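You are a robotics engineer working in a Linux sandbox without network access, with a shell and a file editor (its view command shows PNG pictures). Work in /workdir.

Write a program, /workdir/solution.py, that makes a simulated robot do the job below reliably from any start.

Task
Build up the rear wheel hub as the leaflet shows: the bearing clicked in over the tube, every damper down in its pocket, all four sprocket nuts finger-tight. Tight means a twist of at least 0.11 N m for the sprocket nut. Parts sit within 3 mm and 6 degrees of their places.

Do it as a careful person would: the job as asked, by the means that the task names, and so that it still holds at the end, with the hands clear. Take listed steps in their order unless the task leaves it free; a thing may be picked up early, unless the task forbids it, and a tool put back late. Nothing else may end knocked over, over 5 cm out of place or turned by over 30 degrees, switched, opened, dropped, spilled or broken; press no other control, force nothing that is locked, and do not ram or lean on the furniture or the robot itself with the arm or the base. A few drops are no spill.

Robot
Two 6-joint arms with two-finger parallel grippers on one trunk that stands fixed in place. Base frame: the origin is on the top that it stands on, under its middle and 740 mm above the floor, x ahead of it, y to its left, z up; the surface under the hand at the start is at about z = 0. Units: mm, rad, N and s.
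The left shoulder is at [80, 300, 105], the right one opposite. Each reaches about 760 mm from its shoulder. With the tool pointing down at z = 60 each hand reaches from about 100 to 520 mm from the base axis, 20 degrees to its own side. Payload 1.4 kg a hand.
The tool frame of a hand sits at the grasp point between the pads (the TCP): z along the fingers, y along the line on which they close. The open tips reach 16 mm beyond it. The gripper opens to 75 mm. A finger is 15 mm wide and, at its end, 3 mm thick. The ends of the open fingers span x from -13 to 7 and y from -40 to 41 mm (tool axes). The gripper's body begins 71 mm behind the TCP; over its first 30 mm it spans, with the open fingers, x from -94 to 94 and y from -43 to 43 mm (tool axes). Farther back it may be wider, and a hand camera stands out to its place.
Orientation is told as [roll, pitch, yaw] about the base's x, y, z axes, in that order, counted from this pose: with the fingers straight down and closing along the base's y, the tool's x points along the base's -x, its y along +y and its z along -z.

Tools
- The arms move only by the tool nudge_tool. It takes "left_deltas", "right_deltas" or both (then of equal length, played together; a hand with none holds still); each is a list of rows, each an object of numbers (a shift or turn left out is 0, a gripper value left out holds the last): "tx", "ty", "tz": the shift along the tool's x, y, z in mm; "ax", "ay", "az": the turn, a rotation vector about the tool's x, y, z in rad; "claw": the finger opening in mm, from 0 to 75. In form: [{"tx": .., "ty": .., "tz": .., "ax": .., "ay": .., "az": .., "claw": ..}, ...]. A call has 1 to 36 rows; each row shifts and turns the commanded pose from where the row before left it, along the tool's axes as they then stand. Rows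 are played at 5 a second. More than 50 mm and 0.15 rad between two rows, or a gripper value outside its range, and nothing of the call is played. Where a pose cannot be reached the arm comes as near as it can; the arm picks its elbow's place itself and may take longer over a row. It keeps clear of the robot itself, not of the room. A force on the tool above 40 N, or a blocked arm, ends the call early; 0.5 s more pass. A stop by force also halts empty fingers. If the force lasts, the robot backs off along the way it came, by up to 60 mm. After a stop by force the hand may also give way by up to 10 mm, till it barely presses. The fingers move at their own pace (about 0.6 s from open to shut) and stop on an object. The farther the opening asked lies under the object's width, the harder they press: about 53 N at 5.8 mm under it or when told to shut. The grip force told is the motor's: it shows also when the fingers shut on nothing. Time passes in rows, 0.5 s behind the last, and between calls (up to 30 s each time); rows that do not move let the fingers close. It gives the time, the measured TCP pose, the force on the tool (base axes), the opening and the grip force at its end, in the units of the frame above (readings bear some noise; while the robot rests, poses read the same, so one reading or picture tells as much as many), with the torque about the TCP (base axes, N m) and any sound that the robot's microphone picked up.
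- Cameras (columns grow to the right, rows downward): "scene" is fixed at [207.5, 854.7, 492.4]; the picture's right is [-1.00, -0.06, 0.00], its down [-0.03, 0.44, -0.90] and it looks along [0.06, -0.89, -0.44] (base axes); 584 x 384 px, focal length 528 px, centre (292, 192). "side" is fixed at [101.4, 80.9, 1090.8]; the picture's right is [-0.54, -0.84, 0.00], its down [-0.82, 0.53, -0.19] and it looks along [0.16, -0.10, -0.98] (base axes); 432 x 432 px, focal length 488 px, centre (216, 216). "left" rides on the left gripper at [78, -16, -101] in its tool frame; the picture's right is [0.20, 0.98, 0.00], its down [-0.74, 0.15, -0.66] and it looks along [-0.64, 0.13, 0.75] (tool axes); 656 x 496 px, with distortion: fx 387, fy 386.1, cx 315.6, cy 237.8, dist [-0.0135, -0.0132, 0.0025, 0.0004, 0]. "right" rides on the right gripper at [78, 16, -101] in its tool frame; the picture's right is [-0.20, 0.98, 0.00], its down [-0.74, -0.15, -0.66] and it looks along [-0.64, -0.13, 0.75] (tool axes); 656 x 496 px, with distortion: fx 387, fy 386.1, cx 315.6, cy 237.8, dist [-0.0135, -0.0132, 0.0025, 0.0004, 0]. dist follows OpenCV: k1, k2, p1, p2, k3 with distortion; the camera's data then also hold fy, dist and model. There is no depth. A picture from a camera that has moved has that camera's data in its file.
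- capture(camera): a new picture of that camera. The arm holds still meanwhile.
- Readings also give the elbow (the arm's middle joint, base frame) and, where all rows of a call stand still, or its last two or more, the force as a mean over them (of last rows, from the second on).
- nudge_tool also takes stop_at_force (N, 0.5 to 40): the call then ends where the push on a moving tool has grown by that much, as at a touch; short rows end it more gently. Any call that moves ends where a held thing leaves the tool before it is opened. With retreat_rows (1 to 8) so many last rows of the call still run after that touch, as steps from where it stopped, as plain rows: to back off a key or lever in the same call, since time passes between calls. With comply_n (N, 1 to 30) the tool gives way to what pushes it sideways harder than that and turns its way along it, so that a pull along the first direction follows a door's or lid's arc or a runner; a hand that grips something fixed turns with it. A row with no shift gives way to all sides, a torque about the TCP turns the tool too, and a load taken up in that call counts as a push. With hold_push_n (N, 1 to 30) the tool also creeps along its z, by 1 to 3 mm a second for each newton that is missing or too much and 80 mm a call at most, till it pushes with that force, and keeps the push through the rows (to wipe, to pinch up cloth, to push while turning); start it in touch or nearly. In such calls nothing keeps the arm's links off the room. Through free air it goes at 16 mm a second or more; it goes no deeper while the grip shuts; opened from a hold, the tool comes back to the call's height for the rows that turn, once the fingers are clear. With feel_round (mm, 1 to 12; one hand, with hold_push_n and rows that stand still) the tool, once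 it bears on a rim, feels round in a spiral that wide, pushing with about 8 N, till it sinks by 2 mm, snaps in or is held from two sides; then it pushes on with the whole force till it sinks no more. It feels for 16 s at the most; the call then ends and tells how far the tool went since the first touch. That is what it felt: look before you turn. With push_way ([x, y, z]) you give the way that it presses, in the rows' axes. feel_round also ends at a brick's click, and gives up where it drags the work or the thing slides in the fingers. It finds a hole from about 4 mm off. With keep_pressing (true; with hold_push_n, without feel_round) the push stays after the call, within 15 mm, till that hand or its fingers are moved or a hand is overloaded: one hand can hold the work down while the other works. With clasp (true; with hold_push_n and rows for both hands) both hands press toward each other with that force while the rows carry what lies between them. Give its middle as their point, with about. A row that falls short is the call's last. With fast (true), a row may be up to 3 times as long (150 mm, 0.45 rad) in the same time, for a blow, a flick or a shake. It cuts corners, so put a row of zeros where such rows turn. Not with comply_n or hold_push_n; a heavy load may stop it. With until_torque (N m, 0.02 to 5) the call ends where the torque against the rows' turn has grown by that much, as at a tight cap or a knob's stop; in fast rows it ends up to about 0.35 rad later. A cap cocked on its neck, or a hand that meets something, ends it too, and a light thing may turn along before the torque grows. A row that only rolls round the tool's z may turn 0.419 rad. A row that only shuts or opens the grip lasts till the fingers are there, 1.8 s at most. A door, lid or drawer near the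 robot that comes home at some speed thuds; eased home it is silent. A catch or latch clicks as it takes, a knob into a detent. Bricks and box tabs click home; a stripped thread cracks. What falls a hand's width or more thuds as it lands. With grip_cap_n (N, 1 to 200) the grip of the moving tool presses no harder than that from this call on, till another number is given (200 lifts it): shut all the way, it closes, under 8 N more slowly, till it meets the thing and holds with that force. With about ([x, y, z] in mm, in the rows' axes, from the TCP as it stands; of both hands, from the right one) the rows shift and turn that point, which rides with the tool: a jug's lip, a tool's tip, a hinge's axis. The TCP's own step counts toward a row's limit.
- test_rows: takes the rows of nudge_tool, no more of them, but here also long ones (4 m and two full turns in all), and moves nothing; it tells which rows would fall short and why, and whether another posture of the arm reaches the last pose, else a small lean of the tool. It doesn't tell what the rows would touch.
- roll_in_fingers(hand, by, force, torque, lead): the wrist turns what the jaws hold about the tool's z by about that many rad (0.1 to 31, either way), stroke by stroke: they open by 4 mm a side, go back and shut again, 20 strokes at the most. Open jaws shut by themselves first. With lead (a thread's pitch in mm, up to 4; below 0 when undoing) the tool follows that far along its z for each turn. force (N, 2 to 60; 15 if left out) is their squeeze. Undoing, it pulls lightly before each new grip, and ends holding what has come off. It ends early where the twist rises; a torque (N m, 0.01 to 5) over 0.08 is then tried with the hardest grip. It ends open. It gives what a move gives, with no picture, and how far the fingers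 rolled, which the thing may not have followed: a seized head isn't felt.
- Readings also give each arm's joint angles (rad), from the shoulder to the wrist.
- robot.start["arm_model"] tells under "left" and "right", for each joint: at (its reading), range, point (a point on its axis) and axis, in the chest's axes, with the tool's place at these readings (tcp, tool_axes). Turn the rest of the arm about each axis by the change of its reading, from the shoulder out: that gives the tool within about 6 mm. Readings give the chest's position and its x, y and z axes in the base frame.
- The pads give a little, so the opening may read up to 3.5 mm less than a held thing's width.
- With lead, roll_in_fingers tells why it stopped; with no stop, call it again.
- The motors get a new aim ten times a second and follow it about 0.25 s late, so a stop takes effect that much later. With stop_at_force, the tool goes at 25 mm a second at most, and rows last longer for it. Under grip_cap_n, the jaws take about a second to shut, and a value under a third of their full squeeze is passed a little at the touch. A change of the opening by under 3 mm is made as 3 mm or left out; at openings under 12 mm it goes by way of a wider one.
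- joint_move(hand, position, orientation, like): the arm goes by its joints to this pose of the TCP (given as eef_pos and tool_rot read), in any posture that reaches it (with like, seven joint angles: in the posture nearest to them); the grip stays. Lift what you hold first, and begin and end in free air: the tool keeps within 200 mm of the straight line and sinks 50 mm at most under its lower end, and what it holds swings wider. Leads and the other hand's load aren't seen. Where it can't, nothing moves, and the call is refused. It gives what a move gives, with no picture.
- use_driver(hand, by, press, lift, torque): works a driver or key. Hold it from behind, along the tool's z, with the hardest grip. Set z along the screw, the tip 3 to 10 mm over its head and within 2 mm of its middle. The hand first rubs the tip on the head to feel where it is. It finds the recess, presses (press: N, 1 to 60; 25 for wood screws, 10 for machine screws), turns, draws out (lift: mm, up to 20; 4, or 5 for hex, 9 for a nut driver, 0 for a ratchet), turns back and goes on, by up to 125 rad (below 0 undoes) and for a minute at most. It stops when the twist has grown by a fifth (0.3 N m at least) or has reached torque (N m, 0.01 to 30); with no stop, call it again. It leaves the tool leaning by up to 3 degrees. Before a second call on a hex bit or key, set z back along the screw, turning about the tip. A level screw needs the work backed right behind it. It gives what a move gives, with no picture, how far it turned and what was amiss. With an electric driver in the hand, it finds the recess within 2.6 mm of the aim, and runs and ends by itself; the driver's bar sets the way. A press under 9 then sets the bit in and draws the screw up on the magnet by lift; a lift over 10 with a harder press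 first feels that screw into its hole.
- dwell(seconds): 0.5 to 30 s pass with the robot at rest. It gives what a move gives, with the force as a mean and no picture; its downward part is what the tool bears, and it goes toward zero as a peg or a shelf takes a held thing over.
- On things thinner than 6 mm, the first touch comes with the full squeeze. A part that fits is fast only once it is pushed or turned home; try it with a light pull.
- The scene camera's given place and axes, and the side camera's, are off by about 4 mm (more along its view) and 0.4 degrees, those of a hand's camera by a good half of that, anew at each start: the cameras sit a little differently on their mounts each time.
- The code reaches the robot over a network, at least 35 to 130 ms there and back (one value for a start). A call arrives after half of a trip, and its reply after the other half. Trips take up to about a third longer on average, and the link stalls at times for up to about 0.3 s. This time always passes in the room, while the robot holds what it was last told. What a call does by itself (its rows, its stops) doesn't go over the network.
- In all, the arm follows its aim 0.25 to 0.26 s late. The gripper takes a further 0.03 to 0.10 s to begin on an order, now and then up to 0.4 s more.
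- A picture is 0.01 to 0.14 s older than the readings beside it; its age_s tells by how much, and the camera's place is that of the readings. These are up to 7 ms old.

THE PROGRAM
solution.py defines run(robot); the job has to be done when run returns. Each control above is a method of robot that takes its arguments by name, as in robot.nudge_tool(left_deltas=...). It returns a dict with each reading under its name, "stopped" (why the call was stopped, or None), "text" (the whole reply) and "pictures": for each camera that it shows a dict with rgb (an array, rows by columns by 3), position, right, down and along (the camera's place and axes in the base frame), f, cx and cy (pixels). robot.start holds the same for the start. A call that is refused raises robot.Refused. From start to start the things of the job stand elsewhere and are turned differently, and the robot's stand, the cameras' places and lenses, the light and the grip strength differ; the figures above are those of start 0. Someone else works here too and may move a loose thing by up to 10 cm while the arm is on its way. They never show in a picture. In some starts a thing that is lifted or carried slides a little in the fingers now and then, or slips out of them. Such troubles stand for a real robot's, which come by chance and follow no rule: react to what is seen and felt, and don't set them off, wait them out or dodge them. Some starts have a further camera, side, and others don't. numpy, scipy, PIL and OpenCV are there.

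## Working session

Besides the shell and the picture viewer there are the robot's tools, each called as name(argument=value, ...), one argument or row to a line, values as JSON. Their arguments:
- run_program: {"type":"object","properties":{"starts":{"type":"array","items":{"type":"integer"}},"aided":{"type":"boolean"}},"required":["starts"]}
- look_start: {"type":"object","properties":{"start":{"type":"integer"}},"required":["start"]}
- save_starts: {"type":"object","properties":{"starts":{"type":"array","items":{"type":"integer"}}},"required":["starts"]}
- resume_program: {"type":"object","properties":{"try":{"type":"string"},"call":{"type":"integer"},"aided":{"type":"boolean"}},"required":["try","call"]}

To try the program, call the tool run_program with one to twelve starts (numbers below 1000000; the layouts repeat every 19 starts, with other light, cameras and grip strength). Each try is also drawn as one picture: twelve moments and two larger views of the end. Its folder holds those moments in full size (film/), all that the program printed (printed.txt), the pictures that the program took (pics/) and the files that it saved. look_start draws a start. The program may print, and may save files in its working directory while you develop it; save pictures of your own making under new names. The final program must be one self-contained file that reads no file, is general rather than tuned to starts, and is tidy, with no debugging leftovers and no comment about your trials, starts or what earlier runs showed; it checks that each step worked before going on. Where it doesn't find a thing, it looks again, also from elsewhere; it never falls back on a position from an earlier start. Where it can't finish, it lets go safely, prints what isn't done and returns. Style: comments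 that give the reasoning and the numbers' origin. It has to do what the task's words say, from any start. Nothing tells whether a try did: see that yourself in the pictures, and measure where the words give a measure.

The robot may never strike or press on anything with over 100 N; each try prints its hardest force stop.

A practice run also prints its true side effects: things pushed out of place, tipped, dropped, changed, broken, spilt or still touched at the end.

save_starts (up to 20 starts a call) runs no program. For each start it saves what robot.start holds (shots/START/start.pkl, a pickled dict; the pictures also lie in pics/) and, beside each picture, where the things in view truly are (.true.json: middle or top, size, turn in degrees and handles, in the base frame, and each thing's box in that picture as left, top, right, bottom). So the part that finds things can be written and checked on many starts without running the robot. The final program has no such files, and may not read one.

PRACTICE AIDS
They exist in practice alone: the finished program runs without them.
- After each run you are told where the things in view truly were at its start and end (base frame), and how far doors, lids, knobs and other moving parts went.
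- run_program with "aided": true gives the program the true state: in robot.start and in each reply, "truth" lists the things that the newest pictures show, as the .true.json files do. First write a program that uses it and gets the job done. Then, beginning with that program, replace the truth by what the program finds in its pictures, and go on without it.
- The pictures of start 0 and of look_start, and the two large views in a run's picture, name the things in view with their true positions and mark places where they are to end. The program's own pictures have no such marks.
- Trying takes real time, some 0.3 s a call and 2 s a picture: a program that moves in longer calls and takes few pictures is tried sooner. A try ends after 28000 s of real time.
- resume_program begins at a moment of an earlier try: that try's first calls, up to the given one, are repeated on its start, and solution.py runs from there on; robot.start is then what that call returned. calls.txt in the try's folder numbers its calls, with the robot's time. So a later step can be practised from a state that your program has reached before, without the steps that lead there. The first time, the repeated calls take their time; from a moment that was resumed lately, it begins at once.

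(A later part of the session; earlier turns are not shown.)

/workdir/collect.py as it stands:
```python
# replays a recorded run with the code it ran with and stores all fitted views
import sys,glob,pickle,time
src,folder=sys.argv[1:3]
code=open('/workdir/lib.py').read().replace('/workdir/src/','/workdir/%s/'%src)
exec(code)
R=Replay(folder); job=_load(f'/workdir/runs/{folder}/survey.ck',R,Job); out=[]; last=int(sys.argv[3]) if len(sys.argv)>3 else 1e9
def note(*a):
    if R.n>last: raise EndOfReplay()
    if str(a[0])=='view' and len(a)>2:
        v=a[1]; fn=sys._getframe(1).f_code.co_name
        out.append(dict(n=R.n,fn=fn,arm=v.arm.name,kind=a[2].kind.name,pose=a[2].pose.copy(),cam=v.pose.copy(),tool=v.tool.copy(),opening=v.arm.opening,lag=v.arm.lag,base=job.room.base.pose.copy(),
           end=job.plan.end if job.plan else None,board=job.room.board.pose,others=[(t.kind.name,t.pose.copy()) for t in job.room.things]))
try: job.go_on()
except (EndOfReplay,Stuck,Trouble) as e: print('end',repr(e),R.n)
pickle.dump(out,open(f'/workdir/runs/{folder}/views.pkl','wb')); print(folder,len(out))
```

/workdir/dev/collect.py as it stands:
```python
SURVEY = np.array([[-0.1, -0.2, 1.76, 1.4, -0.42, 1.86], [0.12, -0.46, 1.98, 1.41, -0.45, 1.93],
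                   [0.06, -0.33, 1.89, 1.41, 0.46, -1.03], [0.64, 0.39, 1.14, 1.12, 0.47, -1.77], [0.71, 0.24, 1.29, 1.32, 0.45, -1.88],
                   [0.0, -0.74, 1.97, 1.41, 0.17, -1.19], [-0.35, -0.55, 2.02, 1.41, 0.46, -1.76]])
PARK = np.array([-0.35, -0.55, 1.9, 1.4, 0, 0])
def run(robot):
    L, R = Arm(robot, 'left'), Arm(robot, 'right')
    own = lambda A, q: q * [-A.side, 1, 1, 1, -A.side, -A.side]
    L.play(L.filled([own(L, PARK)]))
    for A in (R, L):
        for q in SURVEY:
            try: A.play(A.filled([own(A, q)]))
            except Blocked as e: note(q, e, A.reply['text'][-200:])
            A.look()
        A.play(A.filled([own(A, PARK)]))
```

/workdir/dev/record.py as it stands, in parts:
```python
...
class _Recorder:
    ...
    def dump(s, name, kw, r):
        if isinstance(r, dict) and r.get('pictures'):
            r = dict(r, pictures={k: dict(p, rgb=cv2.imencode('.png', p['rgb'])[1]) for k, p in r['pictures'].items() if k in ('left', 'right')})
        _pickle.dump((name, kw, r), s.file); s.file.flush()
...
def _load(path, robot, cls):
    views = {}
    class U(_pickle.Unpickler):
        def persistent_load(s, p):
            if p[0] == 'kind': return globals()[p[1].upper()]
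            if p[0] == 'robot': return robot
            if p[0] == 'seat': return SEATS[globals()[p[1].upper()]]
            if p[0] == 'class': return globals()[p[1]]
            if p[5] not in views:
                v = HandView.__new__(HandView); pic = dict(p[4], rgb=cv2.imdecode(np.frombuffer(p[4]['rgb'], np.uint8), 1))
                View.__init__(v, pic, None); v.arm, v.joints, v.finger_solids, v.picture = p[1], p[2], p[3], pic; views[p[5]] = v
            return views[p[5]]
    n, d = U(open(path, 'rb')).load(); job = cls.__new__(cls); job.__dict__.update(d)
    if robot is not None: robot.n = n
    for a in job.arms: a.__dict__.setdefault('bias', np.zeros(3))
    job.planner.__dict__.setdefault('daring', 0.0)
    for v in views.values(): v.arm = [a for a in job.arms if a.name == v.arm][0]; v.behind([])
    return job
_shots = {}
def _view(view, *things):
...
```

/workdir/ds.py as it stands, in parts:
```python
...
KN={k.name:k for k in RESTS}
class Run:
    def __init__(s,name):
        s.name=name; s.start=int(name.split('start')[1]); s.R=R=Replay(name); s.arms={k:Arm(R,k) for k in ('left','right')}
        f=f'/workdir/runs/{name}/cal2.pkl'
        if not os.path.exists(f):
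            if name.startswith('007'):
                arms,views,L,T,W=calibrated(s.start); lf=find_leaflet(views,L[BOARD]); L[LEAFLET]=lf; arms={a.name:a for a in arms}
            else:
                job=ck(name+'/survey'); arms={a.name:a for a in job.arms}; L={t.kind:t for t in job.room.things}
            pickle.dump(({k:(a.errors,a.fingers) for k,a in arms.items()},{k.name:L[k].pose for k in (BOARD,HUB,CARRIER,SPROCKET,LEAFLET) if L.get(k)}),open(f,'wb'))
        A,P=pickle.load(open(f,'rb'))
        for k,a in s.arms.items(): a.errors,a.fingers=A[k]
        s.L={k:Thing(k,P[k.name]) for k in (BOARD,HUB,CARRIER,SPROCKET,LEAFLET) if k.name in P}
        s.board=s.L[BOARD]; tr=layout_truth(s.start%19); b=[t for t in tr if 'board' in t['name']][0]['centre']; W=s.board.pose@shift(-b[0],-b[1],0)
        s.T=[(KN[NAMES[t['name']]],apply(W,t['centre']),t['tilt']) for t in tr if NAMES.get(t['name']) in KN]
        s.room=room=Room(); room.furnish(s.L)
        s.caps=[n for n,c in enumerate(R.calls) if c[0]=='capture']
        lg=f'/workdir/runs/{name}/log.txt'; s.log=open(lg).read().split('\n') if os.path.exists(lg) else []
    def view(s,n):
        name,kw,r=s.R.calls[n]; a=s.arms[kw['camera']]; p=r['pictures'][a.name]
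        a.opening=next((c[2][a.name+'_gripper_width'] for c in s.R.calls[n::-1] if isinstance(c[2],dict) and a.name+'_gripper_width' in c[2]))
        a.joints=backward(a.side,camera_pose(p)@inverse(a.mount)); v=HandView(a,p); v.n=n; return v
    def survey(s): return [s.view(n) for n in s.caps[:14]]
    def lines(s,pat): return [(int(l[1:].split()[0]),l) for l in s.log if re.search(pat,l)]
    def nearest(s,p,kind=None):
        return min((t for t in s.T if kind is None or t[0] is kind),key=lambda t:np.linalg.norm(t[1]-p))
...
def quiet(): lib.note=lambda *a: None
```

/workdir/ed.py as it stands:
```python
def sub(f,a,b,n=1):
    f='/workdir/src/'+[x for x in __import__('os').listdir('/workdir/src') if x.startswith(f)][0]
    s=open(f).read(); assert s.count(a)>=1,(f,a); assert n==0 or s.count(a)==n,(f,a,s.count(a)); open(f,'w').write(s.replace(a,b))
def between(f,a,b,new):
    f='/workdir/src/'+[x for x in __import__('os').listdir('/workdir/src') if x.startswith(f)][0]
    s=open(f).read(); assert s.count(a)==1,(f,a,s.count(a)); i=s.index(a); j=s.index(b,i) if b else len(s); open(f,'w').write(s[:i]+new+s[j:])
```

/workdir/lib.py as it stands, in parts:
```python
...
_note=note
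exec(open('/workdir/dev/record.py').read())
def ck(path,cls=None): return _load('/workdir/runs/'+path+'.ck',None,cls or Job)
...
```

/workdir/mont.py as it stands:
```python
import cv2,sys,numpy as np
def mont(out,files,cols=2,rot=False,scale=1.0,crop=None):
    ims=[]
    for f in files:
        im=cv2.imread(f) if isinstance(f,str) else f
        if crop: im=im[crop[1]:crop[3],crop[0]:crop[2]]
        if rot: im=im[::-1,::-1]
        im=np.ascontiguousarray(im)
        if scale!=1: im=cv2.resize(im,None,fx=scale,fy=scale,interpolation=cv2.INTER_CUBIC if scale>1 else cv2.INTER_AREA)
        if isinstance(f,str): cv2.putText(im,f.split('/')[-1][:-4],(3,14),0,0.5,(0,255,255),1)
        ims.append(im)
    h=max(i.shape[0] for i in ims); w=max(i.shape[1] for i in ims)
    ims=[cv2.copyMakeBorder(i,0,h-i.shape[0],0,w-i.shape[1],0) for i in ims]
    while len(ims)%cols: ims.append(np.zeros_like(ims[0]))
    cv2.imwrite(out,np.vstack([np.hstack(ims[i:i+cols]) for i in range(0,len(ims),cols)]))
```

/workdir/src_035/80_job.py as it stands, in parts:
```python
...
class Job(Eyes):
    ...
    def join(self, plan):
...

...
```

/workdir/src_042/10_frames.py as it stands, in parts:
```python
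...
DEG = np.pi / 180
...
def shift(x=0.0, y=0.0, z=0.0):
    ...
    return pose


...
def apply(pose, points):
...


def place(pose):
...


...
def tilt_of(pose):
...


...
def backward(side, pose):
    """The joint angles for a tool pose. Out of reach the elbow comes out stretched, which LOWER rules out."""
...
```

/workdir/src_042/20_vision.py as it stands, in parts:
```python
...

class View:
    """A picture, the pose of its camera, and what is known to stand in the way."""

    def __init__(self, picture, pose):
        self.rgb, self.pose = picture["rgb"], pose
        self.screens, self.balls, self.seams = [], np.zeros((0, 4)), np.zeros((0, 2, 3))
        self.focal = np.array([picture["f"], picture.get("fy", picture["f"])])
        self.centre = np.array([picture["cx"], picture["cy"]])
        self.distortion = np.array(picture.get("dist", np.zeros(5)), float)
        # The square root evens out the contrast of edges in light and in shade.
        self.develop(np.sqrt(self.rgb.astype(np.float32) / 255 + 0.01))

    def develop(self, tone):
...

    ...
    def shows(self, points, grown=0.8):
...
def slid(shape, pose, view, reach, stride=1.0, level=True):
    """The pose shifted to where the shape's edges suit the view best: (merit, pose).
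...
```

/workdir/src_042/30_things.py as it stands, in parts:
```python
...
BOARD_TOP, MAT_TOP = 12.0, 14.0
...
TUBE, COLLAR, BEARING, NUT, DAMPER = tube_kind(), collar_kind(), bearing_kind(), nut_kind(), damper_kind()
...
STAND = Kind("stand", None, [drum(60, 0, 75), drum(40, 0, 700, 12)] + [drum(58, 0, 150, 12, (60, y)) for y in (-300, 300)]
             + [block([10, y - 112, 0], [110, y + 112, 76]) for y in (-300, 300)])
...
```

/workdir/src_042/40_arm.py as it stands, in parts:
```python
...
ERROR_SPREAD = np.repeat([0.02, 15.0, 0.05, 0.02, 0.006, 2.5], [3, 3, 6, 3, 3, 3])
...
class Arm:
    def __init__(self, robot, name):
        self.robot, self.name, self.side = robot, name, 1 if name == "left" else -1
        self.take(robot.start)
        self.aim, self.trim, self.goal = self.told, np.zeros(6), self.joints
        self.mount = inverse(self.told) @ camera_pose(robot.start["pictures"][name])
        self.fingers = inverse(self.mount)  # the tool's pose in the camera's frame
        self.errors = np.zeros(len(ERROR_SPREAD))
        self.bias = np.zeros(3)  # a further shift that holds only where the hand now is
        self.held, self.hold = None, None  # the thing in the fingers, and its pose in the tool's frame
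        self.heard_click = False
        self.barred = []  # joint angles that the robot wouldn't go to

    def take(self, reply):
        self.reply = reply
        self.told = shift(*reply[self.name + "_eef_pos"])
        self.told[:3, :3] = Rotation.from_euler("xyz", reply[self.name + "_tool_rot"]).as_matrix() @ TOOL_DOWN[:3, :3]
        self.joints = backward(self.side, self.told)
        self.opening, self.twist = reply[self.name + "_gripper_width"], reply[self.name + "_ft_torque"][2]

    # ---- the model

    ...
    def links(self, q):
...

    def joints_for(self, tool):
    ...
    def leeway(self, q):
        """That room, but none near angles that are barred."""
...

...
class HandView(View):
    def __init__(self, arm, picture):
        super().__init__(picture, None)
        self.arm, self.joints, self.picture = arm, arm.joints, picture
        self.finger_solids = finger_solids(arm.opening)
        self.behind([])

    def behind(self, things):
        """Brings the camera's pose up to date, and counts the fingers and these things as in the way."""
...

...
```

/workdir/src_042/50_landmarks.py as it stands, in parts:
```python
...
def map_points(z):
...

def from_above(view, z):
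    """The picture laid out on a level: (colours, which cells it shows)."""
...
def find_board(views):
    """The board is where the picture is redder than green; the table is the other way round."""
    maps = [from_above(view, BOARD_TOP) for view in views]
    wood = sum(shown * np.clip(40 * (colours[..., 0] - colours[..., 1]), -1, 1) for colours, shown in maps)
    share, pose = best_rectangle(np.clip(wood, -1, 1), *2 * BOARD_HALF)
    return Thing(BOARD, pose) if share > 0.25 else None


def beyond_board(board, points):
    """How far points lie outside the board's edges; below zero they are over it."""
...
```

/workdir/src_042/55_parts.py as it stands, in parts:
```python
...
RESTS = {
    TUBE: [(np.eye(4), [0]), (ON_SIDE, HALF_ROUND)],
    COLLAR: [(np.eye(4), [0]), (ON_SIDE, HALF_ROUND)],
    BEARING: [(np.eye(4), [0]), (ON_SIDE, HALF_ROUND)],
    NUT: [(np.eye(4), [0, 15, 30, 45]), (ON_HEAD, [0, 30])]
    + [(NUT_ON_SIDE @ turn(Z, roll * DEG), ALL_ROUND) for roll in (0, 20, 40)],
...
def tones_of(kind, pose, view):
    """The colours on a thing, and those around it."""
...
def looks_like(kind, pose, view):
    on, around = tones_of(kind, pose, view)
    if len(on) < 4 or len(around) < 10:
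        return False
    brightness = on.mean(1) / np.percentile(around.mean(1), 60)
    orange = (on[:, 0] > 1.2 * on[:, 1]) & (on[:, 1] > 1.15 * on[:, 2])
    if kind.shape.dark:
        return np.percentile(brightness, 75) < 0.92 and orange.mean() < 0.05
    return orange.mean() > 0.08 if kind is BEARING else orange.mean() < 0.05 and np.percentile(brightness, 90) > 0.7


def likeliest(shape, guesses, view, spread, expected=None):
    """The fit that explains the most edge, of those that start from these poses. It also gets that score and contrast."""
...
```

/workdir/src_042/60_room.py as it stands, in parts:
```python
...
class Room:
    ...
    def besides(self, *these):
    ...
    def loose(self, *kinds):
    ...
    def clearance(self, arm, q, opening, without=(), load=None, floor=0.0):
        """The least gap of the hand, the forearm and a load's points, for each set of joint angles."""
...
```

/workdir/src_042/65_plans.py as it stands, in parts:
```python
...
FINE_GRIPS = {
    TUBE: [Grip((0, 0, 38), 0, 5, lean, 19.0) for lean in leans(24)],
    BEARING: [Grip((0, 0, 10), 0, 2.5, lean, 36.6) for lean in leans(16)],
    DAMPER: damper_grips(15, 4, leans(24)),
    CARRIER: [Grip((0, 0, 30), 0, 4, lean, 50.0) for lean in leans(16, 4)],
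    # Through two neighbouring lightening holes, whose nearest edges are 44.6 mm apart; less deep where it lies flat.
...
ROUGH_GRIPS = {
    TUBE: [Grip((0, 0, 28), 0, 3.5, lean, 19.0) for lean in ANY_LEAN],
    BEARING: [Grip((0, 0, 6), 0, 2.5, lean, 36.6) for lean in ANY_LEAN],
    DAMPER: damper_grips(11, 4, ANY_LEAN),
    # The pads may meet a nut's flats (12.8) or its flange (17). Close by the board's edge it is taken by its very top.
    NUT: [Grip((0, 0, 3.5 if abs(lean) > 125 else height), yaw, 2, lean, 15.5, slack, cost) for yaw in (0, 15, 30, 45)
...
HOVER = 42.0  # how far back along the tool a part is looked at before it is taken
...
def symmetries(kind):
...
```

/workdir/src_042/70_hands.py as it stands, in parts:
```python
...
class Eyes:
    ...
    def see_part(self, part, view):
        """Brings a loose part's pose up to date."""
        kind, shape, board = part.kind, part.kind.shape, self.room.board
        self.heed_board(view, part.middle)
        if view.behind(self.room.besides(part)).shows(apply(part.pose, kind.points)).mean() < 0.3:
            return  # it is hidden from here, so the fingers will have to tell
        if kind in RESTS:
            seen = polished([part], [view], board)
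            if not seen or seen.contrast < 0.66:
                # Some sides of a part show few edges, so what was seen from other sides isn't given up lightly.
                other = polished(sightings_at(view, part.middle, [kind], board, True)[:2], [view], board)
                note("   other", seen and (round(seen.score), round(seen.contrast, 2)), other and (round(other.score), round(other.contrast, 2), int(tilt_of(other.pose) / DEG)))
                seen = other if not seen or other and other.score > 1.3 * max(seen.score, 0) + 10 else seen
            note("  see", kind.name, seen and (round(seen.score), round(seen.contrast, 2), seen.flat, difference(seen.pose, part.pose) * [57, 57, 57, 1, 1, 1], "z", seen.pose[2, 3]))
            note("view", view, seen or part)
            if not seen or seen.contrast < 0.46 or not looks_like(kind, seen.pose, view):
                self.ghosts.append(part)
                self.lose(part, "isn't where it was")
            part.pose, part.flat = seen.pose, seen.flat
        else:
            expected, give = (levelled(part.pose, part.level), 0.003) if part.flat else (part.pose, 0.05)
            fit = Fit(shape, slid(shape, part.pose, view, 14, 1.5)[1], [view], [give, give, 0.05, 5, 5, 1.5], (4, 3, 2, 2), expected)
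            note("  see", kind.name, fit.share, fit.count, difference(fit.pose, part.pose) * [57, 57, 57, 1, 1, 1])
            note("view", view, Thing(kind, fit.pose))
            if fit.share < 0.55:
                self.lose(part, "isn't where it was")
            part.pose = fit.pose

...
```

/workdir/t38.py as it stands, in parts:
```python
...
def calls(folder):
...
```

View /workdir/v/a.png

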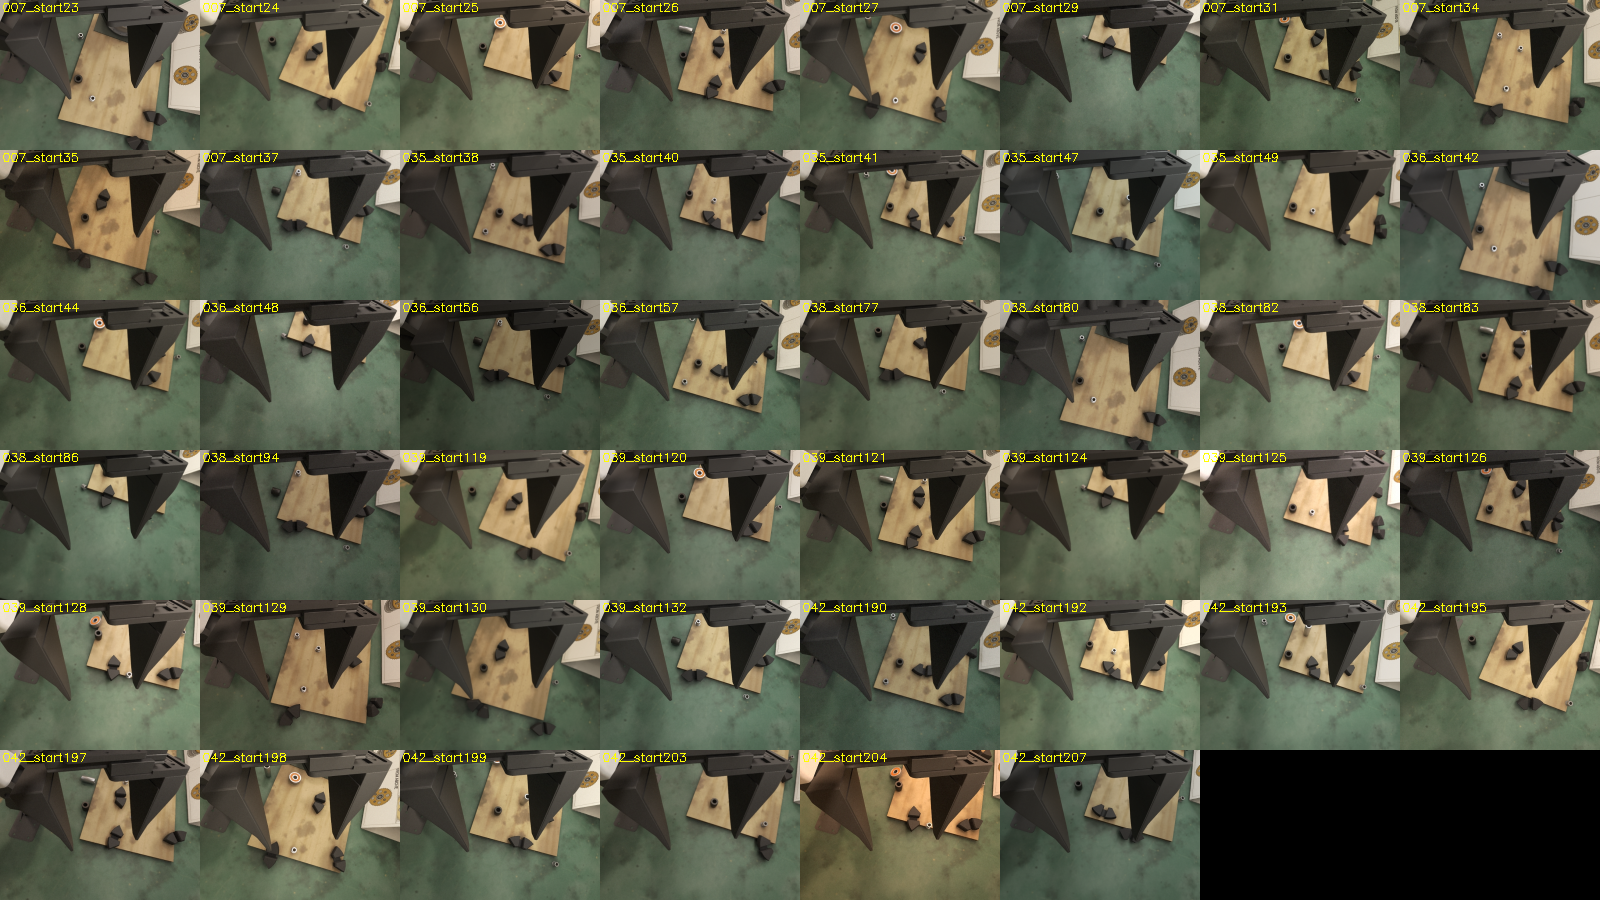

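```bash
cd /workdir && cat > t46.py <<'EOF'
from ds import *
import sys
quiet()
for name in sys.argv[1:]:
    r=Run(name); rows=[]
    for n in r.caps[::3]:
        v=r.view(n).behind(r.room.besides(r.board))
        if v.arm.name!='right': continue
        t=v.tone; b=np.median(t[430:490,230:430].reshape(-1,3),0); b2=np.median(t[400:].reshape(-1,3),0)
        c,sh=from_above(v,BOARD_TOP); pts=map_points(BOARD_TOP); ob=beyond_board(r.board,pts)
        w=c[sh&(ob<-8)]; g=c[sh&(ob>15)&(ob<100)&(pts[...,0]<480)]
        if len(w)<300 or len(g)<300: continue
        w=np.median(w,0); g=np.median(g,0)
        rows.append([n]+[x for q in (b,b2,w,g) for x in (q[0]/q[1],q[1]/q[2])])
    rows=np.array(rows); np.set_printoptions(precision=3)
    print(name,len(rows)); print(' median',np.median(rows,0)[1:]); print(' std   ',rows.std(0)[1:]); print(' min',rows.min(0)[1:]); print(' max',rows.max(0)[1:])
    print(' wood/body std',(rows[:,5:7]/rows[:,1:3]).std(0),np.median(rows[:,5:7]/rows[:,1:3],0),'table/body',(rows[:,7:9]/rows[:,1:3]).std(0),np.median(rows[:,7:9]/rows[:,1:3],0))
EOF
python3 t46.py 042_start204 042_start207 039_start119 042_start198 039_start125
```

```text
042_start204 42
 median [1.152 1.17  1.142 1.165 1.171 1.277 1.018 1.208]
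 std    [0.019 0.026 0.021 0.02  0.013 0.013 0.011 0.011]
 min [1.096 1.124 1.099 1.122 1.131 1.246 0.997 1.185]
 max [1.181 1.237 1.174 1.219 1.199 1.301 1.041 1.228]
 wood/body std [0.019 0.025] [1.02 1.09] table/body [0.019 0.026] [0.887 1.034]
042_start207 20
 median [1.021 1.033 1.014 1.035 1.06  1.162 0.905 1.097]
 std    [0.007 0.016 0.008 0.013 0.018 0.017 0.012 0.012]
 min [1.005 1.013 1.005 1.014 1.053 1.138 0.898 1.071]
 max [1.034 1.069 1.035 1.06  1.112 1.206 0.936 1.111]
 wood/body std [0.017 0.024] [1.046 1.123] table/body [0.013 0.022] [0.888 1.063]
039_start119 44
 median [1.06  1.1   1.058 1.095 1.093 1.199 0.964 1.148]
 std    [0.015 0.022 0.027 0.031 0.013 0.018 0.012 0.011]
 min [1.038 1.072 0.991 1.039 1.06  1.142 0.943 1.122]
 max [1.093 1.168 1.141 1.208 1.13  1.223 0.999 1.175]
 wood/body std [0.02  0.029] [1.029 1.09 ] table/body [0.017 0.023] [0.913 1.045]
042_start198 67
 median [1.052 1.084 1.053 1.082 1.083 1.203 0.943 1.135]
 std    [0.012 0.011 0.013 0.012 0.012 0.029 0.019 0.012]
 min [0.981 1.066 1.004 1.065 1.023 1.108 0.926 1.074]
 max [1.067 1.121 1.1   1.124 1.118 1.355 1.046 1.156]
 wood/body std [0.015 0.031] [1.031 1.112] table/body [0.019 0.016] [0.896 1.048]
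039_start125 44
 median [1.072 1.053 1.066 1.05  1.092 1.157 0.958 1.094]
 std    [0.009 0.017 0.014 0.014 0.019 0.021 0.013 0.007]
 min [1.049 1.034 1.046 1.021 1.067 1.115 0.93  1.075]
 max [1.085 1.098 1.132 1.104 1.15  1.23  0.995 1.112]
 wood/body std [0.018 0.031] [1.022 1.098] table/body [0.013 0.021] [0.897 1.038]
```

```bash
cd /workdir && python3 - <<'EOF'
from ed import *
sub('20','''class View:
    """A picture, the pose of its camera, and what is known to stand in the way."""

    def __init__(self, picture, pose):
''','''def colour_cast(picture):
    """The colour of the gripper's body at the picture's foot, which is grey, with a mean of 1."""
    colour = np.median(picture["rgb"][-66:-6, 230:-230], axis=(0, 1)) + 2.0
    return colour / colour.mean()


class View:
    """A picture, the pose of its camera, and what is known to stand in the way."""

    def __init__(self, picture, pose, cast=1.0):
''')
sub('20','self.develop(np.sqrt(self.rgb.astype(np.float32) / 255 + 0.01))','self.develop(np.sqrt(self.rgb / np.float32(255 * cast) + 0.01))')
sub('40','''        self.errors = np.zeros(len(ERROR_SPREAD))
''','''        self.casts = [colour_cast(robot.start["pictures"][name])]
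        self.errors = np.zeros(len(ERROR_SPREAD))
''')
sub('40','''        self.joints = backward(self.side, self.told)
        return HandView(self, picture)
''','''        self.joints = backward(self.side, self.told)
        self.casts.append(colour_cast(picture))
        return HandView(self, picture)
''')
sub('40','super().__init__(picture, None)','super().__init__(picture, None, np.median(arm.casts, axis=0))')
sub('50','''    """The board is where the picture is redder than green; the table is the other way round."""''','''    """The board has 1.03 times as much red as green, the table 0.9 times."""''')
sub('50','40 * (colours[..., 0] - colours[..., 1])','40 * (colours[..., 0] - 0.96 * colours[..., 1])')
sub('55','(on[:, 0] > 1.2 * on[:, 1]) & (on[:, 1] > 1.15 * on[:, 2])','(on[:, 0] > 1.15 * on[:, 1]) & (on[:, 1] > 1.09 * on[:, 2])')
EOF
python3 - <<'EOF'
import re
s=open('/workdir/ds.py').read()
s=s.replace("        s.caps=[n for n,c in enumerate(R.calls) if c[0]=='capture']\n","        s.caps=[n for n,c in enumerate(R.calls) if c[0]=='capture']\n        for n in s.caps[:14]: k=R.calls[n][1]['camera']; s.arms[k].casts.append(colour_cast(R.calls[n][2]['pictures'][k]))\n")
open('/workdir/ds.py','w').write(s)
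s=open('/workdir/dev/record.py').read()
s=s.replace("    for v in views.values(): v.arm = [a for a in job.arms if a.name == v.arm][0]; v.behind([])\n","    for v in views.values():\n        v.arm = [a for a in job.arms if a.name == v.arm][0]; v.arm.__dict__.setdefault('casts', [colour_cast(v.picture)] * 3); v.behind([])\n")
open('/workdir/dev/record.py','w').write(s)
EOF
grep -n "_load\|def ck" -A3 lib.py | head -30
cat > t47.py <<'EOF'
# colour statistics of true parts in hover and survey views
from ds import *
import sys
quiet(); cv2.setNumThreads(1)
names=sorted(n for n in os.listdir('runs') if n[:3] in ('035','036','038','039','042') and os.path.exists(f'runs/{n}/survey.ck'))[int(sys.argv[1])::2]
out=[]
for name in names:
    r=Run(name); job=ck(name+'/survey'); parts=[t for t in job.room.things if t.kind in RESTS]
    parts=[p for p in parts if np.linalg.norm(r.nearest(p.middle,p.kind)[1]-p.middle)<15]
    def rec(v,p,tag):
        pose=slid(p.kind.shape,p.pose,v,12,1.5)[1]; f=likeliest(p.kind.shape,[pose],v,[.02,.02,.2,5,5,1])
        if f.contrast>0.6 and v.shows(apply(f.pose,p.kind.points)).mean()>.9:
            on,ar=tones_of(p.kind,f.pose,v); out.append((name,v.n,tag,p.kind.name,f.contrast,on,ar,bool(beyond_board(r.board,p.middle)<0),tilt_of(p.pose)/DEG))
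    big=r.room.besides()
    for v in r.survey():
        for p in parts: rec(v.behind(big+[q for q in parts if q is not p]),p,'far')
    for n,l in r.lines(r'  see (nut|tube|collar|bearing|damper)'):
        k=KN[l.split()[3]]; v=r.view(n).behind([]); aim=apply(v.tool,[0,0,55.])
        ps=[p for p in parts if p.kind is k and np.linalg.norm(p.middle-aim)<45]
        if ps: rec(v,ps[0],'near')
pickle.dump(out,open(f'v/col{sys.argv[1]}.pkl','wb'))
EOF
time (python3 t47.py 0 & python3 t47.py 1; wait)
```

```text
97:def ck(path,cls=None): return _load('/workdir/runs/'+path+'.ck',None,cls or Job)
98-def recorded(folder,want=lambda d:True):
99-    """(record, View) for the views that collect.py stored"""
100-    C=load_calls(folder); D=pickle.load(open(f'/workdir/runs/{folder}/views.pkl','rb')); K={k.name:k for k in (*RESTS,HUB,CARRIER,SPROCKET,WHEEL,BOARD,BARS,LEAFLET,STAND)}
real	1m25.462s
user	2m32.519s
sys	0m3.558s
```

```bash
cd /workdir && sed -n 80,97p lib.py; cat > t48.py <<'EOF'
import pickle,numpy as np
np.set_printoptions(precision=2,suppress=True,linewidth=200)
D=pickle.load(open('v/col0.pkl','rb'))+pickle.load(open('v/col1.pkl','rb'))
for k in ('nut','tube','bearing','collar','damper'):
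  for tag in ('near','far'):
    rows=[];nm=[]
    for name,n,t,kind,c,on,ar,onb,tilt in D:
        if kind!=k or t!=tag or len(on)<4 or len(ar)<10: continue
        b=on.mean(1)/np.percentile(ar.mean(1),60); o=((on[:,0]>1.15*on[:,1])&(on[:,1]>1.09*on[:,2])).mean()
        rows.append([o,np.percentile(b,75),np.percentile(b,90),np.percentile(on[:,0]/on[:,1],90)]); nm.append((name,n))
    rows=np.array(rows); print(k,tag,len(rows))
    for j,l in enumerate(('orange','b75','b90','rg90')): print('   ',l,np.percentile(rows[:,j],[0,1,5,50,95,99,100]),nm[rows[:,j].argmin()],nm[rows[:,j].argmax()])
EOF
python3 t48.py
```

```text
    for v in views: v.behind([L[HUB],L[CARRIER],L[SPROCKET]])
    return arms,views,L,T,W
def bench_for(s):
    """room with the parts found in a recorded survey (cached)"""
    import os
    arms,views,L,T,W=calibrated(s); board=L[BOARD]; room=Room()
    room.things+=[board,L[HUB],L[CARRIER],L[SPROCKET],find_leaflet(views,board)]
    f=f'/workdir/runs/007_start{s}/parts.pkl'
    if not os.path.exists(f):
        F=find_parts(views,views,board,L[HUB].pose,room.besides(board),[TUBE,BEARING,COLLAR]+[DAMPER,NUT]*4)
        pickle.dump([(p.kind.name,p.pose) for p in F],open(f,'wb'))
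    K={k.name:k for k in RESTS}; parts=[Thing(K[n],p) for n,p in pickle.load(open(f,'rb'))]
    room.things+=parts; room.board,room.base,room.assembly=board,L[HUB],[L[HUB]]
    room.things.append(Thing(BARS,shift(*place(L[SPROCKET].pose)[:2],BOARD_TOP)))
    return arms,room,L,parts
_note=note
exec(open('/workdir/dev/record.py').read())
def ck(path,cls=None): return _load('/workdir/runs/'+path+'.ck',None,cls or Job)
nut near 125
    orange [0.   0.   0.   0.   0.   0.04 0.06] ('035_start41', 291) ('042_start204', 471)
    b75 [0.69 0.72 0.82 0.96 1.28 1.59 1.6 ] ('042_start204', 1132) ('038_start86', 570)
    b90 [0.7  0.74 0.89 1.06 1.41 1.59 1.61] ('042_start204', 1132) ('038_start86', 570)
    rg90 [0.99 0.99 1.   1.05 1.08 1.09 1.09] ('039_start124', 493) ('042_start204', 471)
nut far 447
    orange [0.   0.   0.   0.   0.   0.   0.05] ('035_start38', 6) ('042_start204', 10)
    b75 [0.81 0.86 0.89 1.05 1.26 1.47 1.64] ('039_start124', 29) ('039_start124', 8)
    b90 [0.86 0.91 0.94 1.1  1.32 1.5  1.66] ('036_start44', 29) ('039_start124', 8)
    rg90 [0.98 0.99 0.99 1.03 1.06 1.08 1.09] ('039_start126', 8) ('039_start129', 6)
tube near 36
    orange [0. 0. 0. 0. 0. 0. 0.] ('035_start38', 35) ('035_start38', 35)
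    b75 [0.79 0.79 0.83 1.04 1.26 1.36 1.38] ('042_start193', 35) ('039_start121', 42)
    b90 [0.86 0.86 0.93 1.42 1.61 1.75 1.78] ('035_start41', 35) ('036_start57', 35)
    rg90 [0.97 0.98 1.   1.01 1.06 1.07 1.07] ('039_start119', 35) ('035_start47', 35)
tube far 85
    orange [0. 0. 0. 0. 0. 0. 0.] ('035_start41', 8) ('035_start41', 8)
    b75 [0.89 0.89 0.91 1.09 1.39 1.43 1.43] ('042_start199', 14) ('039_start121', 16)
    b90 [0.93 0.94 1.03 1.19 1.58 1.61 1.61] ('042_start199', 14) ('038_start83', 25)
    rg90 [0.98 0.98 1.   1.01 1.06 1.07 1.08] ('039_start119', 16) ('035_start41', 16)
bearing near 36
    orange [0.3  0.32 0.35 0.37 0.47 0.49 0.49] ('039_start130', 108) ('035_start49', 61)
    b75 [0.88 0.89 0.91 1.13 1.36 1.43 1.46] ('036_start44', 77) ('039_start130', 108)
    b90 [0.92 0.93 0.97 1.23 1.51 1.63 1.67] ('036_start44', 77) ('039_start130', 108)
    rg90 [1.26 1.28 1.3  1.38 1.44 1.46 1.46] ('042_start204', 171) ('042_start192', 71)
bearing far 93
    orange [0.27 0.28 0.31 0.41 0.48 0.49 0.49] ('042_start197', 16) ('042_start190', 27)
    b75 [1.02 1.02 1.05 1.17 1.32 1.39 1.39] ('038_start82', 27) ('039_start125', 27)
    b90 [1.05 1.05 1.06 1.22 1.4  1.46 1.47] ('038_start82', 27) ('035_start49', 27)
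    rg90 [1.17 1.21 1.23 1.34 1.39 1.4  1.41] ('038_start82', 16) ('039_start130', 27)
collar near 19
    orange [0. 0. 0. 0. 0. 0. 0.] ('038_start77', 579) ('038_start77', 579)
    b75 [0.51 0.51 0.55 0.62 0.76 0.85 0.87] ('042_start203', 687) ('039_start132', 643)
    b90 [0.53 0.54 0.58 0.66 0.8  0.94 0.98] ('042_start203', 687) ('039_start132', 643)
    rg90 [1.01 1.01 1.01 1.04 1.06 1.07 1.08] ('042_start207', 565) ('039_start124', 689)
collar far 107
    orange [0. 0. 0. 0. 0. 0. 0.] ('035_start38', 4) ('035_start38', 4)
    b75 [0.62 0.62 0.65 0.74 0.86 0.88 0.88] ('039_start124', 25) ('038_start94', 8)
    b90 [0.63 0.65 0.66 0.77 0.93 0.96 0.97] ('039_start124', 25) ('038_start94', 8)
    rg90 [0.99 1.   1.01 1.06 1.08 1.09 1.09] ('038_start77', 14) ('042_start203', 4)
damper near 135
    orange [0. 0. 0. 0. 0. 0. 0.] ('035_start38', 110) ('035_start38', 110)
    b75 [0.51 0.55 0.57 0.66 0.73 0.82 0.86] ('039_start124', 266) ('039_start130', 233)
    b90 [0.53 0.59 0.6  0.68 0.78 0.83 0.87] ('039_start124', 266) ('039_start130', 233)
    rg90 [0.99 1.   1.   1.02 1.04 1.05 1.06] ('039_start130', 233) ('042_start204', 266)
damper far 437
    orange [0. 0. 0. 0. 0. 0. 0.] ('035_start38', 4) ('035_start38', 4)
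    b75 [0.54 0.57 0.62 0.69 0.8  0.81 0.83] ('039_start132', 8) ('038_start86', 16)
    b90 [0.57 0.59 0.63 0.69 0.81 0.82 0.84] ('036_start48', 23) ('039_start124', 16)
    rg90 [0.99 0.99 1.   1.02 1.04 1.05 1.05] ('039_start124', 6) ('042_start204', 6)
```

```bash
cd /workdir && python3 - <<'EOF'
from ed import *
sub('55','''    orange = (on[:, 0] > 1.15 * on[:, 1]) & (on[:, 1] > 1.09 * on[:, 2])
    if kind.shape.dark:
        return np.percentile(brightness, 75) < 0.92 and orange.mean() < 0.05
    return orange.mean() > 0.08 if kind is BEARING else orange.mean() < 0.05 and np.percentile(brightness, 90) > 0.7
''','''    # The bearing's seal takes a quarter to a half of its picture. Black is up to 0.88 as bright as the ground, steel from 0.7.
    orange = ((on[:, 0] > 1.15 * on[:, 1]) & (on[:, 1] > 1.09 * on[:, 2])).mean() > 0.14
    toned = np.percentile(brightness, 75) < 0.93 if kind.shape.dark else np.percentile(brightness, 90) > 0.65
    return toned and orange == (kind is BEARING)
''')
sub('70','if not seen or seen.contrast < 0.46 or not looks_like(kind, seen.pose, view):','if not seen or seen.contrast < (0.46 if looks_like(kind, seen.pose, view) else 0.72):')
EOF
cat t30.py; cat t6.py | head -40
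```

```text
# full find_parts on the recorded surveys
from ds import *
import sys,lib
cv2.setNumThreads(1)
names=RUNS[int(sys.argv[1])::2] if sys.argv[1].isdigit() else sys.argv[1:]
for name in names:
    log=open(f'/workdir/v/fp_{name}.txt','w'); lib.note=lambda *a: print(*a,file=log,flush=True)
    r=Run(name); V=r.survey(); t0=time.time()
    F=find_parts(V,V,r.board,r.room.mat,r.room.besides(),[TUBE,BEARING,COLLAR]+[DAMPER,NUT]*4)
    pickle.dump([(p.kind.name,p.pose,p.flat) for p in F],open(f'/workdir/runs/{name}/parts2.pkl','wb'))
    out=[]
    for p in F:
        k,q,tilt=r.nearest(p.middle); e=np.linalg.norm(q-p.middle); t=tilt_of(p.pose)/DEG
        if k in (TUBE,BEARING,COLLAR): t=min(t,180-t); tilt=min(tilt,180-tilt)
        if k is not p.kind or e>4 or abs(t-tilt)>8: out.append('%s(%d,%d) t%d/%d e%.0f s%d c%.2f w%d'%(p.kind.name,*p.middle[:2],t,tilt,e,p.score,p.contrast,p.witnesses))
    miss=['%s(%d,%d)t%d'%(k.name,*q[:2],tilt) for k,q,tilt in r.T if not any(p.kind is k and np.linalg.norm(p.middle-q)<12 for p in F)]
    print(name,'L%d'%(r.start%19),'%ds'%(time.time()-t0),len(F),'of',len(r.T),'odd',out,'missed',miss,flush=True)
from ds import *
import sys
quiet(); cv2.setNumThreads(1)
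def show(p):
    if not p: return '-'
    part=p.part; T=part.pose@p.symmetry@p.grip.tool
    return '%s%d c%.1f pt%d'%(p.arm.name[0],round(p.grip.lean/DEG),p.cost,180-tilt_of(T)/DEG)+('' if p.seats else ' -> %s t%d'%(apply(p.end,part.kind.middle).round()[:2].astype(int),tilt_of(p.end)/DEG))
def bench(name):
    r=Run(name); r.room.things+=[Thing(KN[n],p,f) for n,p,f in pickle.load(open(f'/workdir/runs/{name}/parts2.pkl','rb'))]
    if LEAFLET in r.L and r.L[LEAFLET] not in r.room.things: r.room.things.append(r.L[LEAFLET])
    return r
if __name__=='__main__':
  for name in RUNS[int(sys.argv[1])::2] if sys.argv[1].isdigit() else sys.argv[1:]:
    r=bench(name); room=r.room; arms=[r.arms['right'],r.arms['left']]; J=Job.__new__(Job); J.room=room; J.arms=arms; J.planner=P=Planner(room,arms)
    print('==',name,r.start%19,place(room.base.pose).round(),flush=True); easy=[]
    for kind in ORDER:
        if not room.loose(kind): print('  no',kind.name); continue
        t=time.time(); d=cheapest(filter(None,map(P.direct,room.loose(kind)))); out=show(d); plain=d and d.cost<=11
        for k in range(4):
            if d and d.cost<=11: break
            q=cheapest(filter(None,[d]+[P.relayed(p) for p in room.loose(kind)]))
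            if q: out+=' | %s t%d relay '%(q.part.middle.round()[:2].astype(int),tilt_of(q.part.pose)/DEG)+show(q)
            if not q or q.seats: d=q; break
            part=q.part; part.pose=set_on(kind,turn(Z,yaw_of(q.end)) if tilt_of(q.end)<.9 else turn(rotvec(q.end)),*apply(q.end,kind.middle)[:2],apply(q.end,kind.points)[:,2].min())
            d=cheapest(filter(None,map(P.direct,room.loose(kind)))); out+=' | then '+show(d)
        if d and kind is not NUT and not P.pressing(d): out+=' NO PRESS'; plain=False
        if plain: easy.append('%s:%.0f'%(kind.name[:2],d.cost))
        else: print('  ',kind.name,out,'%.0fs'%(time.time()-t),'' if d else 'FAIL %s'%[(p.middle.round(),int(tilt_of(p.pose)/DEG)) for p in room.loose(kind)],flush=True)
        if d: room.assembly.append(d.part); J.take_as_home(d)
        else: room.things.remove(room.loose(kind)[0])
    print('   ',*easy)
```

```bash
cd /workdir && (python3 t30.py 042_start204 > v/t30_204.txt &) ; cat > t49.py <<'EOF'
from ds import *
quiet(); job=ck('042_start198/left1'); room=job.room; P=job.planner
part=room.loose(COLLAR)[0]; print(part.middle, place(room.board.pose))
arm=job.arms[0]; print(arm.errors[:6],arm.errors[6:12]/DEG, arm.links(arm.joints))
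turns=symmetries(COLLAR)[:24]
for grip in FINE_GRIPS[COLLAR]+[g for g in ROUGH_GRIPS[COLLAR] if abs(g.lean)<61*DEG][::2]:
    tools=part.pose@turns@grip.tool; st=tools@shift(z=[[0],[-12],[-HOVER]])
    q=arm.joints_for(st); rm=arm.leeway(q).min(0)
    g=room.clearance(arm,q,grip.opening,[part]); stand=[t for t in room.things if t.kind is STAND]
    g2=room.clearance(arm,q,grip.opening,[part]+stand)
    ok=rm>0.04
    print('lean',round(grip.lean/DEG),'able',ok.sum(),' '.join('%d:%.0f/%.0f'%(k,g.min(0)[k],g2.min(0)[k]) for k in np.flatnonzero(ok)))
EOF
python3 t49.py; sed -n 60,150p src/10_frames.py
```

```text
[ 146.95 -331.35   11.83] [301.03 -40.37   0.  ]
[ 0.   -0.02  0.   -4.31  1.89 -0.42] [ 1.02 -0.44  1.37 -3.29 -1.22  1.55] [[  74.53 -304.79  104.87]
 [ -59.69 -258.95  327.53]
 [ 153.54 -335.5   438.41]
 [ 184.55 -345.97  371.93]]
lean -24 able 11 0:-68/-68 1:-59/-59 2:-63/-63 3:-54/-54 4:-48/-48 18:-51/-51 19:-61/-61 20:-62/-62 21:-52/-52 22:-64/-64 23:-71/-71
lean -16 able 14 0:-78/-78 1:-56/-56 2:-55/-55 3:-54/-54 4:-48/-48 5:-47/-47 16:-47/-47 17:-47/-47 18:-51/-51 19:-56/-56 20:-51/-51 21:-43/-43 22:-66/-66 23:-69/-69
lean -8 able 16 0:-78/-78 1:-61/-61 2:-47/-47 3:-51/-51 4:-46/-46 5:-46/-46 6:-51/-51 15:-55/-55 16:-48/-48 17:-47/-47 18:-50/-50 19:-49/-49 20:-41/-41 21:-43/-43 22:-63/-63 23:-68/-68
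lean 0 able 18 0:-76/-76 1:-59/-59 2:-43/-43 3:-45/-45 4:-45/-45 5:-46/-46 6:-52/-52 7:-64/-64 14:-68/-68 15:-55/-55 16:-47/-47 17:-44/-44 18:-46/-46 19:-40/-40 20:-30/-30 21:-44/-44 22:-67/-67 23:-69/-69
lean 8 able 18 0:-76/-76 1:-64/-64 2:-42/-42 3:-37/-37 4:-43/-43 5:-44/-44 6:-51/-51 7:-63/-63 14:-67/-67 15:-55/-55 16:-46/-46 17:-43/-43 18:-40/-40 19:-31/-31 20:-24/-24 21:-44/-44 22:-65/-65 23:-69/-69
lean 16 able 18 0:-68/-68 1:-63/-63 2:-46/-46 3:-31/-31 4:-38/-38 5:-42/-42 6:-48/-48 7:-60/-60 14:-67/-67 15:-53/-53 16:-43/-43 17:-40/-40 18:-32/-32 19:-22/-22 20:-25/-25 21:-42/-42 22:-60/-60 23:-61/-61
lean 24 able 18 0:-56/-56 1:-60/-60 2:-48/-48 3:-34/-34 4:-31/-31 5:-40/-40 6:-47/-47 7:-59/-59 14:-64/-64 15:-50/-50 16:-42/-42 17:-35/-35 18:-25/-25 19:-13/-13 20:-24/-24 21:-40/-40 22:-51/-51 23:-52/-52
lean -60 able 0 
lean -48 able 0 
lean -36 able 1 23:-66/-66
lean -24 able 11 0:-64/-64 1:-61/-61 2:-65/-65 3:-54/-54 4:-47/-47 18:-51/-51 19:-62/-62 20:-64/-64 21:-55/-55 22:-65/-65 23:-73/-73
lean -12 able 15 0:-76/-76 1:-60/-60 2:-51/-51 3:-52/-52 4:-47/-47 5:-47/-47 6:-51/-51 16:-48/-48 17:-47/-47 18:-50/-50 19:-52/-52 20:-47/-47 21:-45/-45 22:-67/-67 23:-69/-69
lean 0 able 18 0:-74/-74 1:-59/-59 2:-44/-44 3:-44/-44 4:-45/-45 5:-45/-45 6:-52/-52 7:-63/-63 14:-68/-68 15:-55/-55 16:-46/-46 17:-44/-44 18:-45/-45 19:-40/-40 20:-30/-30 21:-44/-44 22:-67/-67 23:-70/-70
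lean 12 able 18 0:-74/-74 1:-65/-65 2:-45/-45 3:-32/-32 4:-40/-40 5:-42/-42 6:-49/-49 7:-61/-61 14:-67/-67 15:-53/-53 16:-44/-44 17:-41/-41 18:-35/-35 19:-25/-25 20:-25/-25 21:-44/-44 22:-64/-64 23:-67/-67
lean 24 able 19 0:-57/-57 1:-61/-61 2:-48/-48 3:-34/-34 4:-30/-30 5:-39/-39 6:-46/-46 7:-59/-59 8:-75/-75 14:-65/-65 15:-50/-50 16:-42/-42 17:-34/-34 18:-23/-23 19:-11/-11 20:-25/-25 21:-40/-40 22:-51/-51 23:-52/-52
lean 36 able 21 0:-42/-42 1:-49/-49 2:-49/-49 3:-41/-41 4:-32/-32 5:-31/-31 6:-43/-43 7:-56/-56 8:-71/-71 9:-78/-78 13:-75/-75 14:-62/-62 15:-48/-48 16:-36/-36 17:-25/-23 18:-10/-10 19:-14/-14 20:-24/-24 21:-33/-33 22:-38/-38 23:-38/-38
lean 48 able 17 2:-43/-43 3:-44/-44 4:-41/-41 5:-39/-39 6:-42/-42 7:-52/-52 8:-71/-71 9:-69/-69 10:-60/-60 13:-76/-76 14:-59/-59 15:-40/-40 16:-40/-25 17:-25/-11 18:-11/-11 19:-16/-16 20:-21/-21
lean 60 able 13 4:-46/-46 5:-47/-47 6:-51/-51 7:-59/-59 8:-70/-70 9:-70/-69 10:-67/-67 13:-56/-56 14:-49/-43 15:-42/-32 16:-39/-32 17:-32/-32 18:-32/-32


def moved(pose, step):
    """The pose turned about its own origin by step[:3] and shifted by step[3:], both in world axes."""
    result = turn(step[:3]) @ pose
    result[:3, 3] = place(pose) + step[3:]
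    return result


def about(point, turning):
    """A turn about the origin, made about a point instead."""
    return shift(*point) @ turning @ shift(*-point)


def difference(pose, other):
    """The step that moves other to pose."""
    return np.concatenate([rotvec(pose @ inverse(other)), place(pose) - place(other)], -1)


def unit(vectors):
    return vectors / (np.linalg.norm(vectors, axis=-1, keepdims=True) + 1e-12)


def tilt_of(pose):
    return np.arccos(np.clip(pose[..., 2, 2], -1, 1))


def yaw_of(pose):
    return np.arctan2(pose[..., 1, 0] - pose[..., 0, 1], pose[..., 0, 0] + pose[..., 1, 1])


def wrap(angle, period=2 * np.pi):
    return (angle + period / 2) % period - period / 2


# ---------------------------------------------------------------- kinematics
# Lengths and limits are those of robot.start["arm_model"]. Six angles serve both arms:
# base yaw, shoulder, elbow, wrist pitch, wrist sway (0 = straight) and roll.

UPPER_ARM, FOREARM, FOREARM_BEND, WRIST_LINK = 264.0, 252.24, 0.2402, 74.1
SHOULDER_OUT, WRIST_TO_TCP = 20.0, np.array([44.0, 0.0, 166.2])
LOWER = np.array([-2.58, -1.535, 0.42, -1.535, -1.535, -2.059])  # the elbow is kept from stretching out
UPPER = np.array([2.58, 2.059, 3.054, 1.535, 1.535, 2.059])
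TOOL_DOWN = np.diag([-1.0, 1.0, -1.0, 1.0])


def arm_base(side):
    return np.array([60.0, 300.0 * side, 105.0])


def arm_points(side, q):
    """The shoulder, the elbow, the wrist's pitch joint and the wrist's middle."""
    upper, fore, wrist = q[..., 1], q[..., 1] + q[..., 2] - FOREARM_BEND, q[..., 1:4].sum(-1)
    angles = np.stack([0 * upper + np.pi / 2, upper, fore, wrist], -1)
    lengths = np.array([SHOULDER_OUT, UPPER_ARM, FOREARM, WRIST_LINK])
    out, up = np.cumsum(lengths * np.sin(angles), -1), np.cumsum(lengths * np.cos(angles), -1)
    return arm_base(side) + np.stack([out * np.cos(q[..., :1]), out * np.sin(q[..., :1]), up], -1)


def forward(side, q):
    pose = turn(Z, q[..., 0]) @ turn(Y, q[..., 1:4].sum(-1) - np.pi) @ turn(X, q[..., 4]) @ turn(Z, q[..., 5])
    pose = pose @ TOOL_DOWN
    pose[..., :3, 3] = arm_points(side, q)[..., 3, :] + pose[..., :3, :3] @ WRIST_TO_TCP
    return pose


def backward(side, pose):
    """The joint angles for a tool pose. Out of reach the elbow comes out stretched, which LOWER rules out."""
    wrist = place(pose) - pose[..., :3, :3] @ WRIST_TO_TCP - arm_base(side)
    yaw = np.arctan2(wrist[..., 1], wrist[..., 0])
    rest = turn(Z, -yaw) @ pose @ TOOL_DOWN
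    sway = -np.arcsin(np.clip(rest[..., 1, 2], -1, 1))
    pitch = np.arctan2(rest[..., 0, 2], rest[..., 2, 2]) + np.pi
    roll = np.arctan2(rest[..., 1, 0], rest[..., 1, 1])
    out = np.hypot(wrist[..., 0], wrist[..., 1]) - SHOULDER_OUT - WRIST_LINK * np.sin(pitch)
    up = wrist[..., 2] - WRIST_LINK * np.cos(pitch)
    bend = np.arccos(np.clip((out ** 2 + up ** 2 - UPPER_ARM ** 2 - FOREARM ** 2) / (2 * UPPER_ARM * FOREARM), -1, 1))
    shoulder = np.arctan2(out, up) - np.arctan2(FOREARM * np.sin(bend), UPPER_ARM + FOREARM * np.cos(bend))
    elbow = bend + FOREARM_BEND
    return np.stack([yaw, shoulder, elbow, pitch - shoulder - elbow, sway, roll], -1)


def lifted(q, angle):
    """The arm swung up about its shoulder. That works where the wrist's limit keeps a level hand from rising."""
    return np.maximum(q - angle * np.eye(6)[1], [-9, -1.0, -9, -9, -9, -9])


def joint_room(q):
    """How far the nearest joint is from its limit, in rad; below zero the pose can't be reached."""
    return np.minimum(q - LOWER, UPPER - q).min(-1)
```

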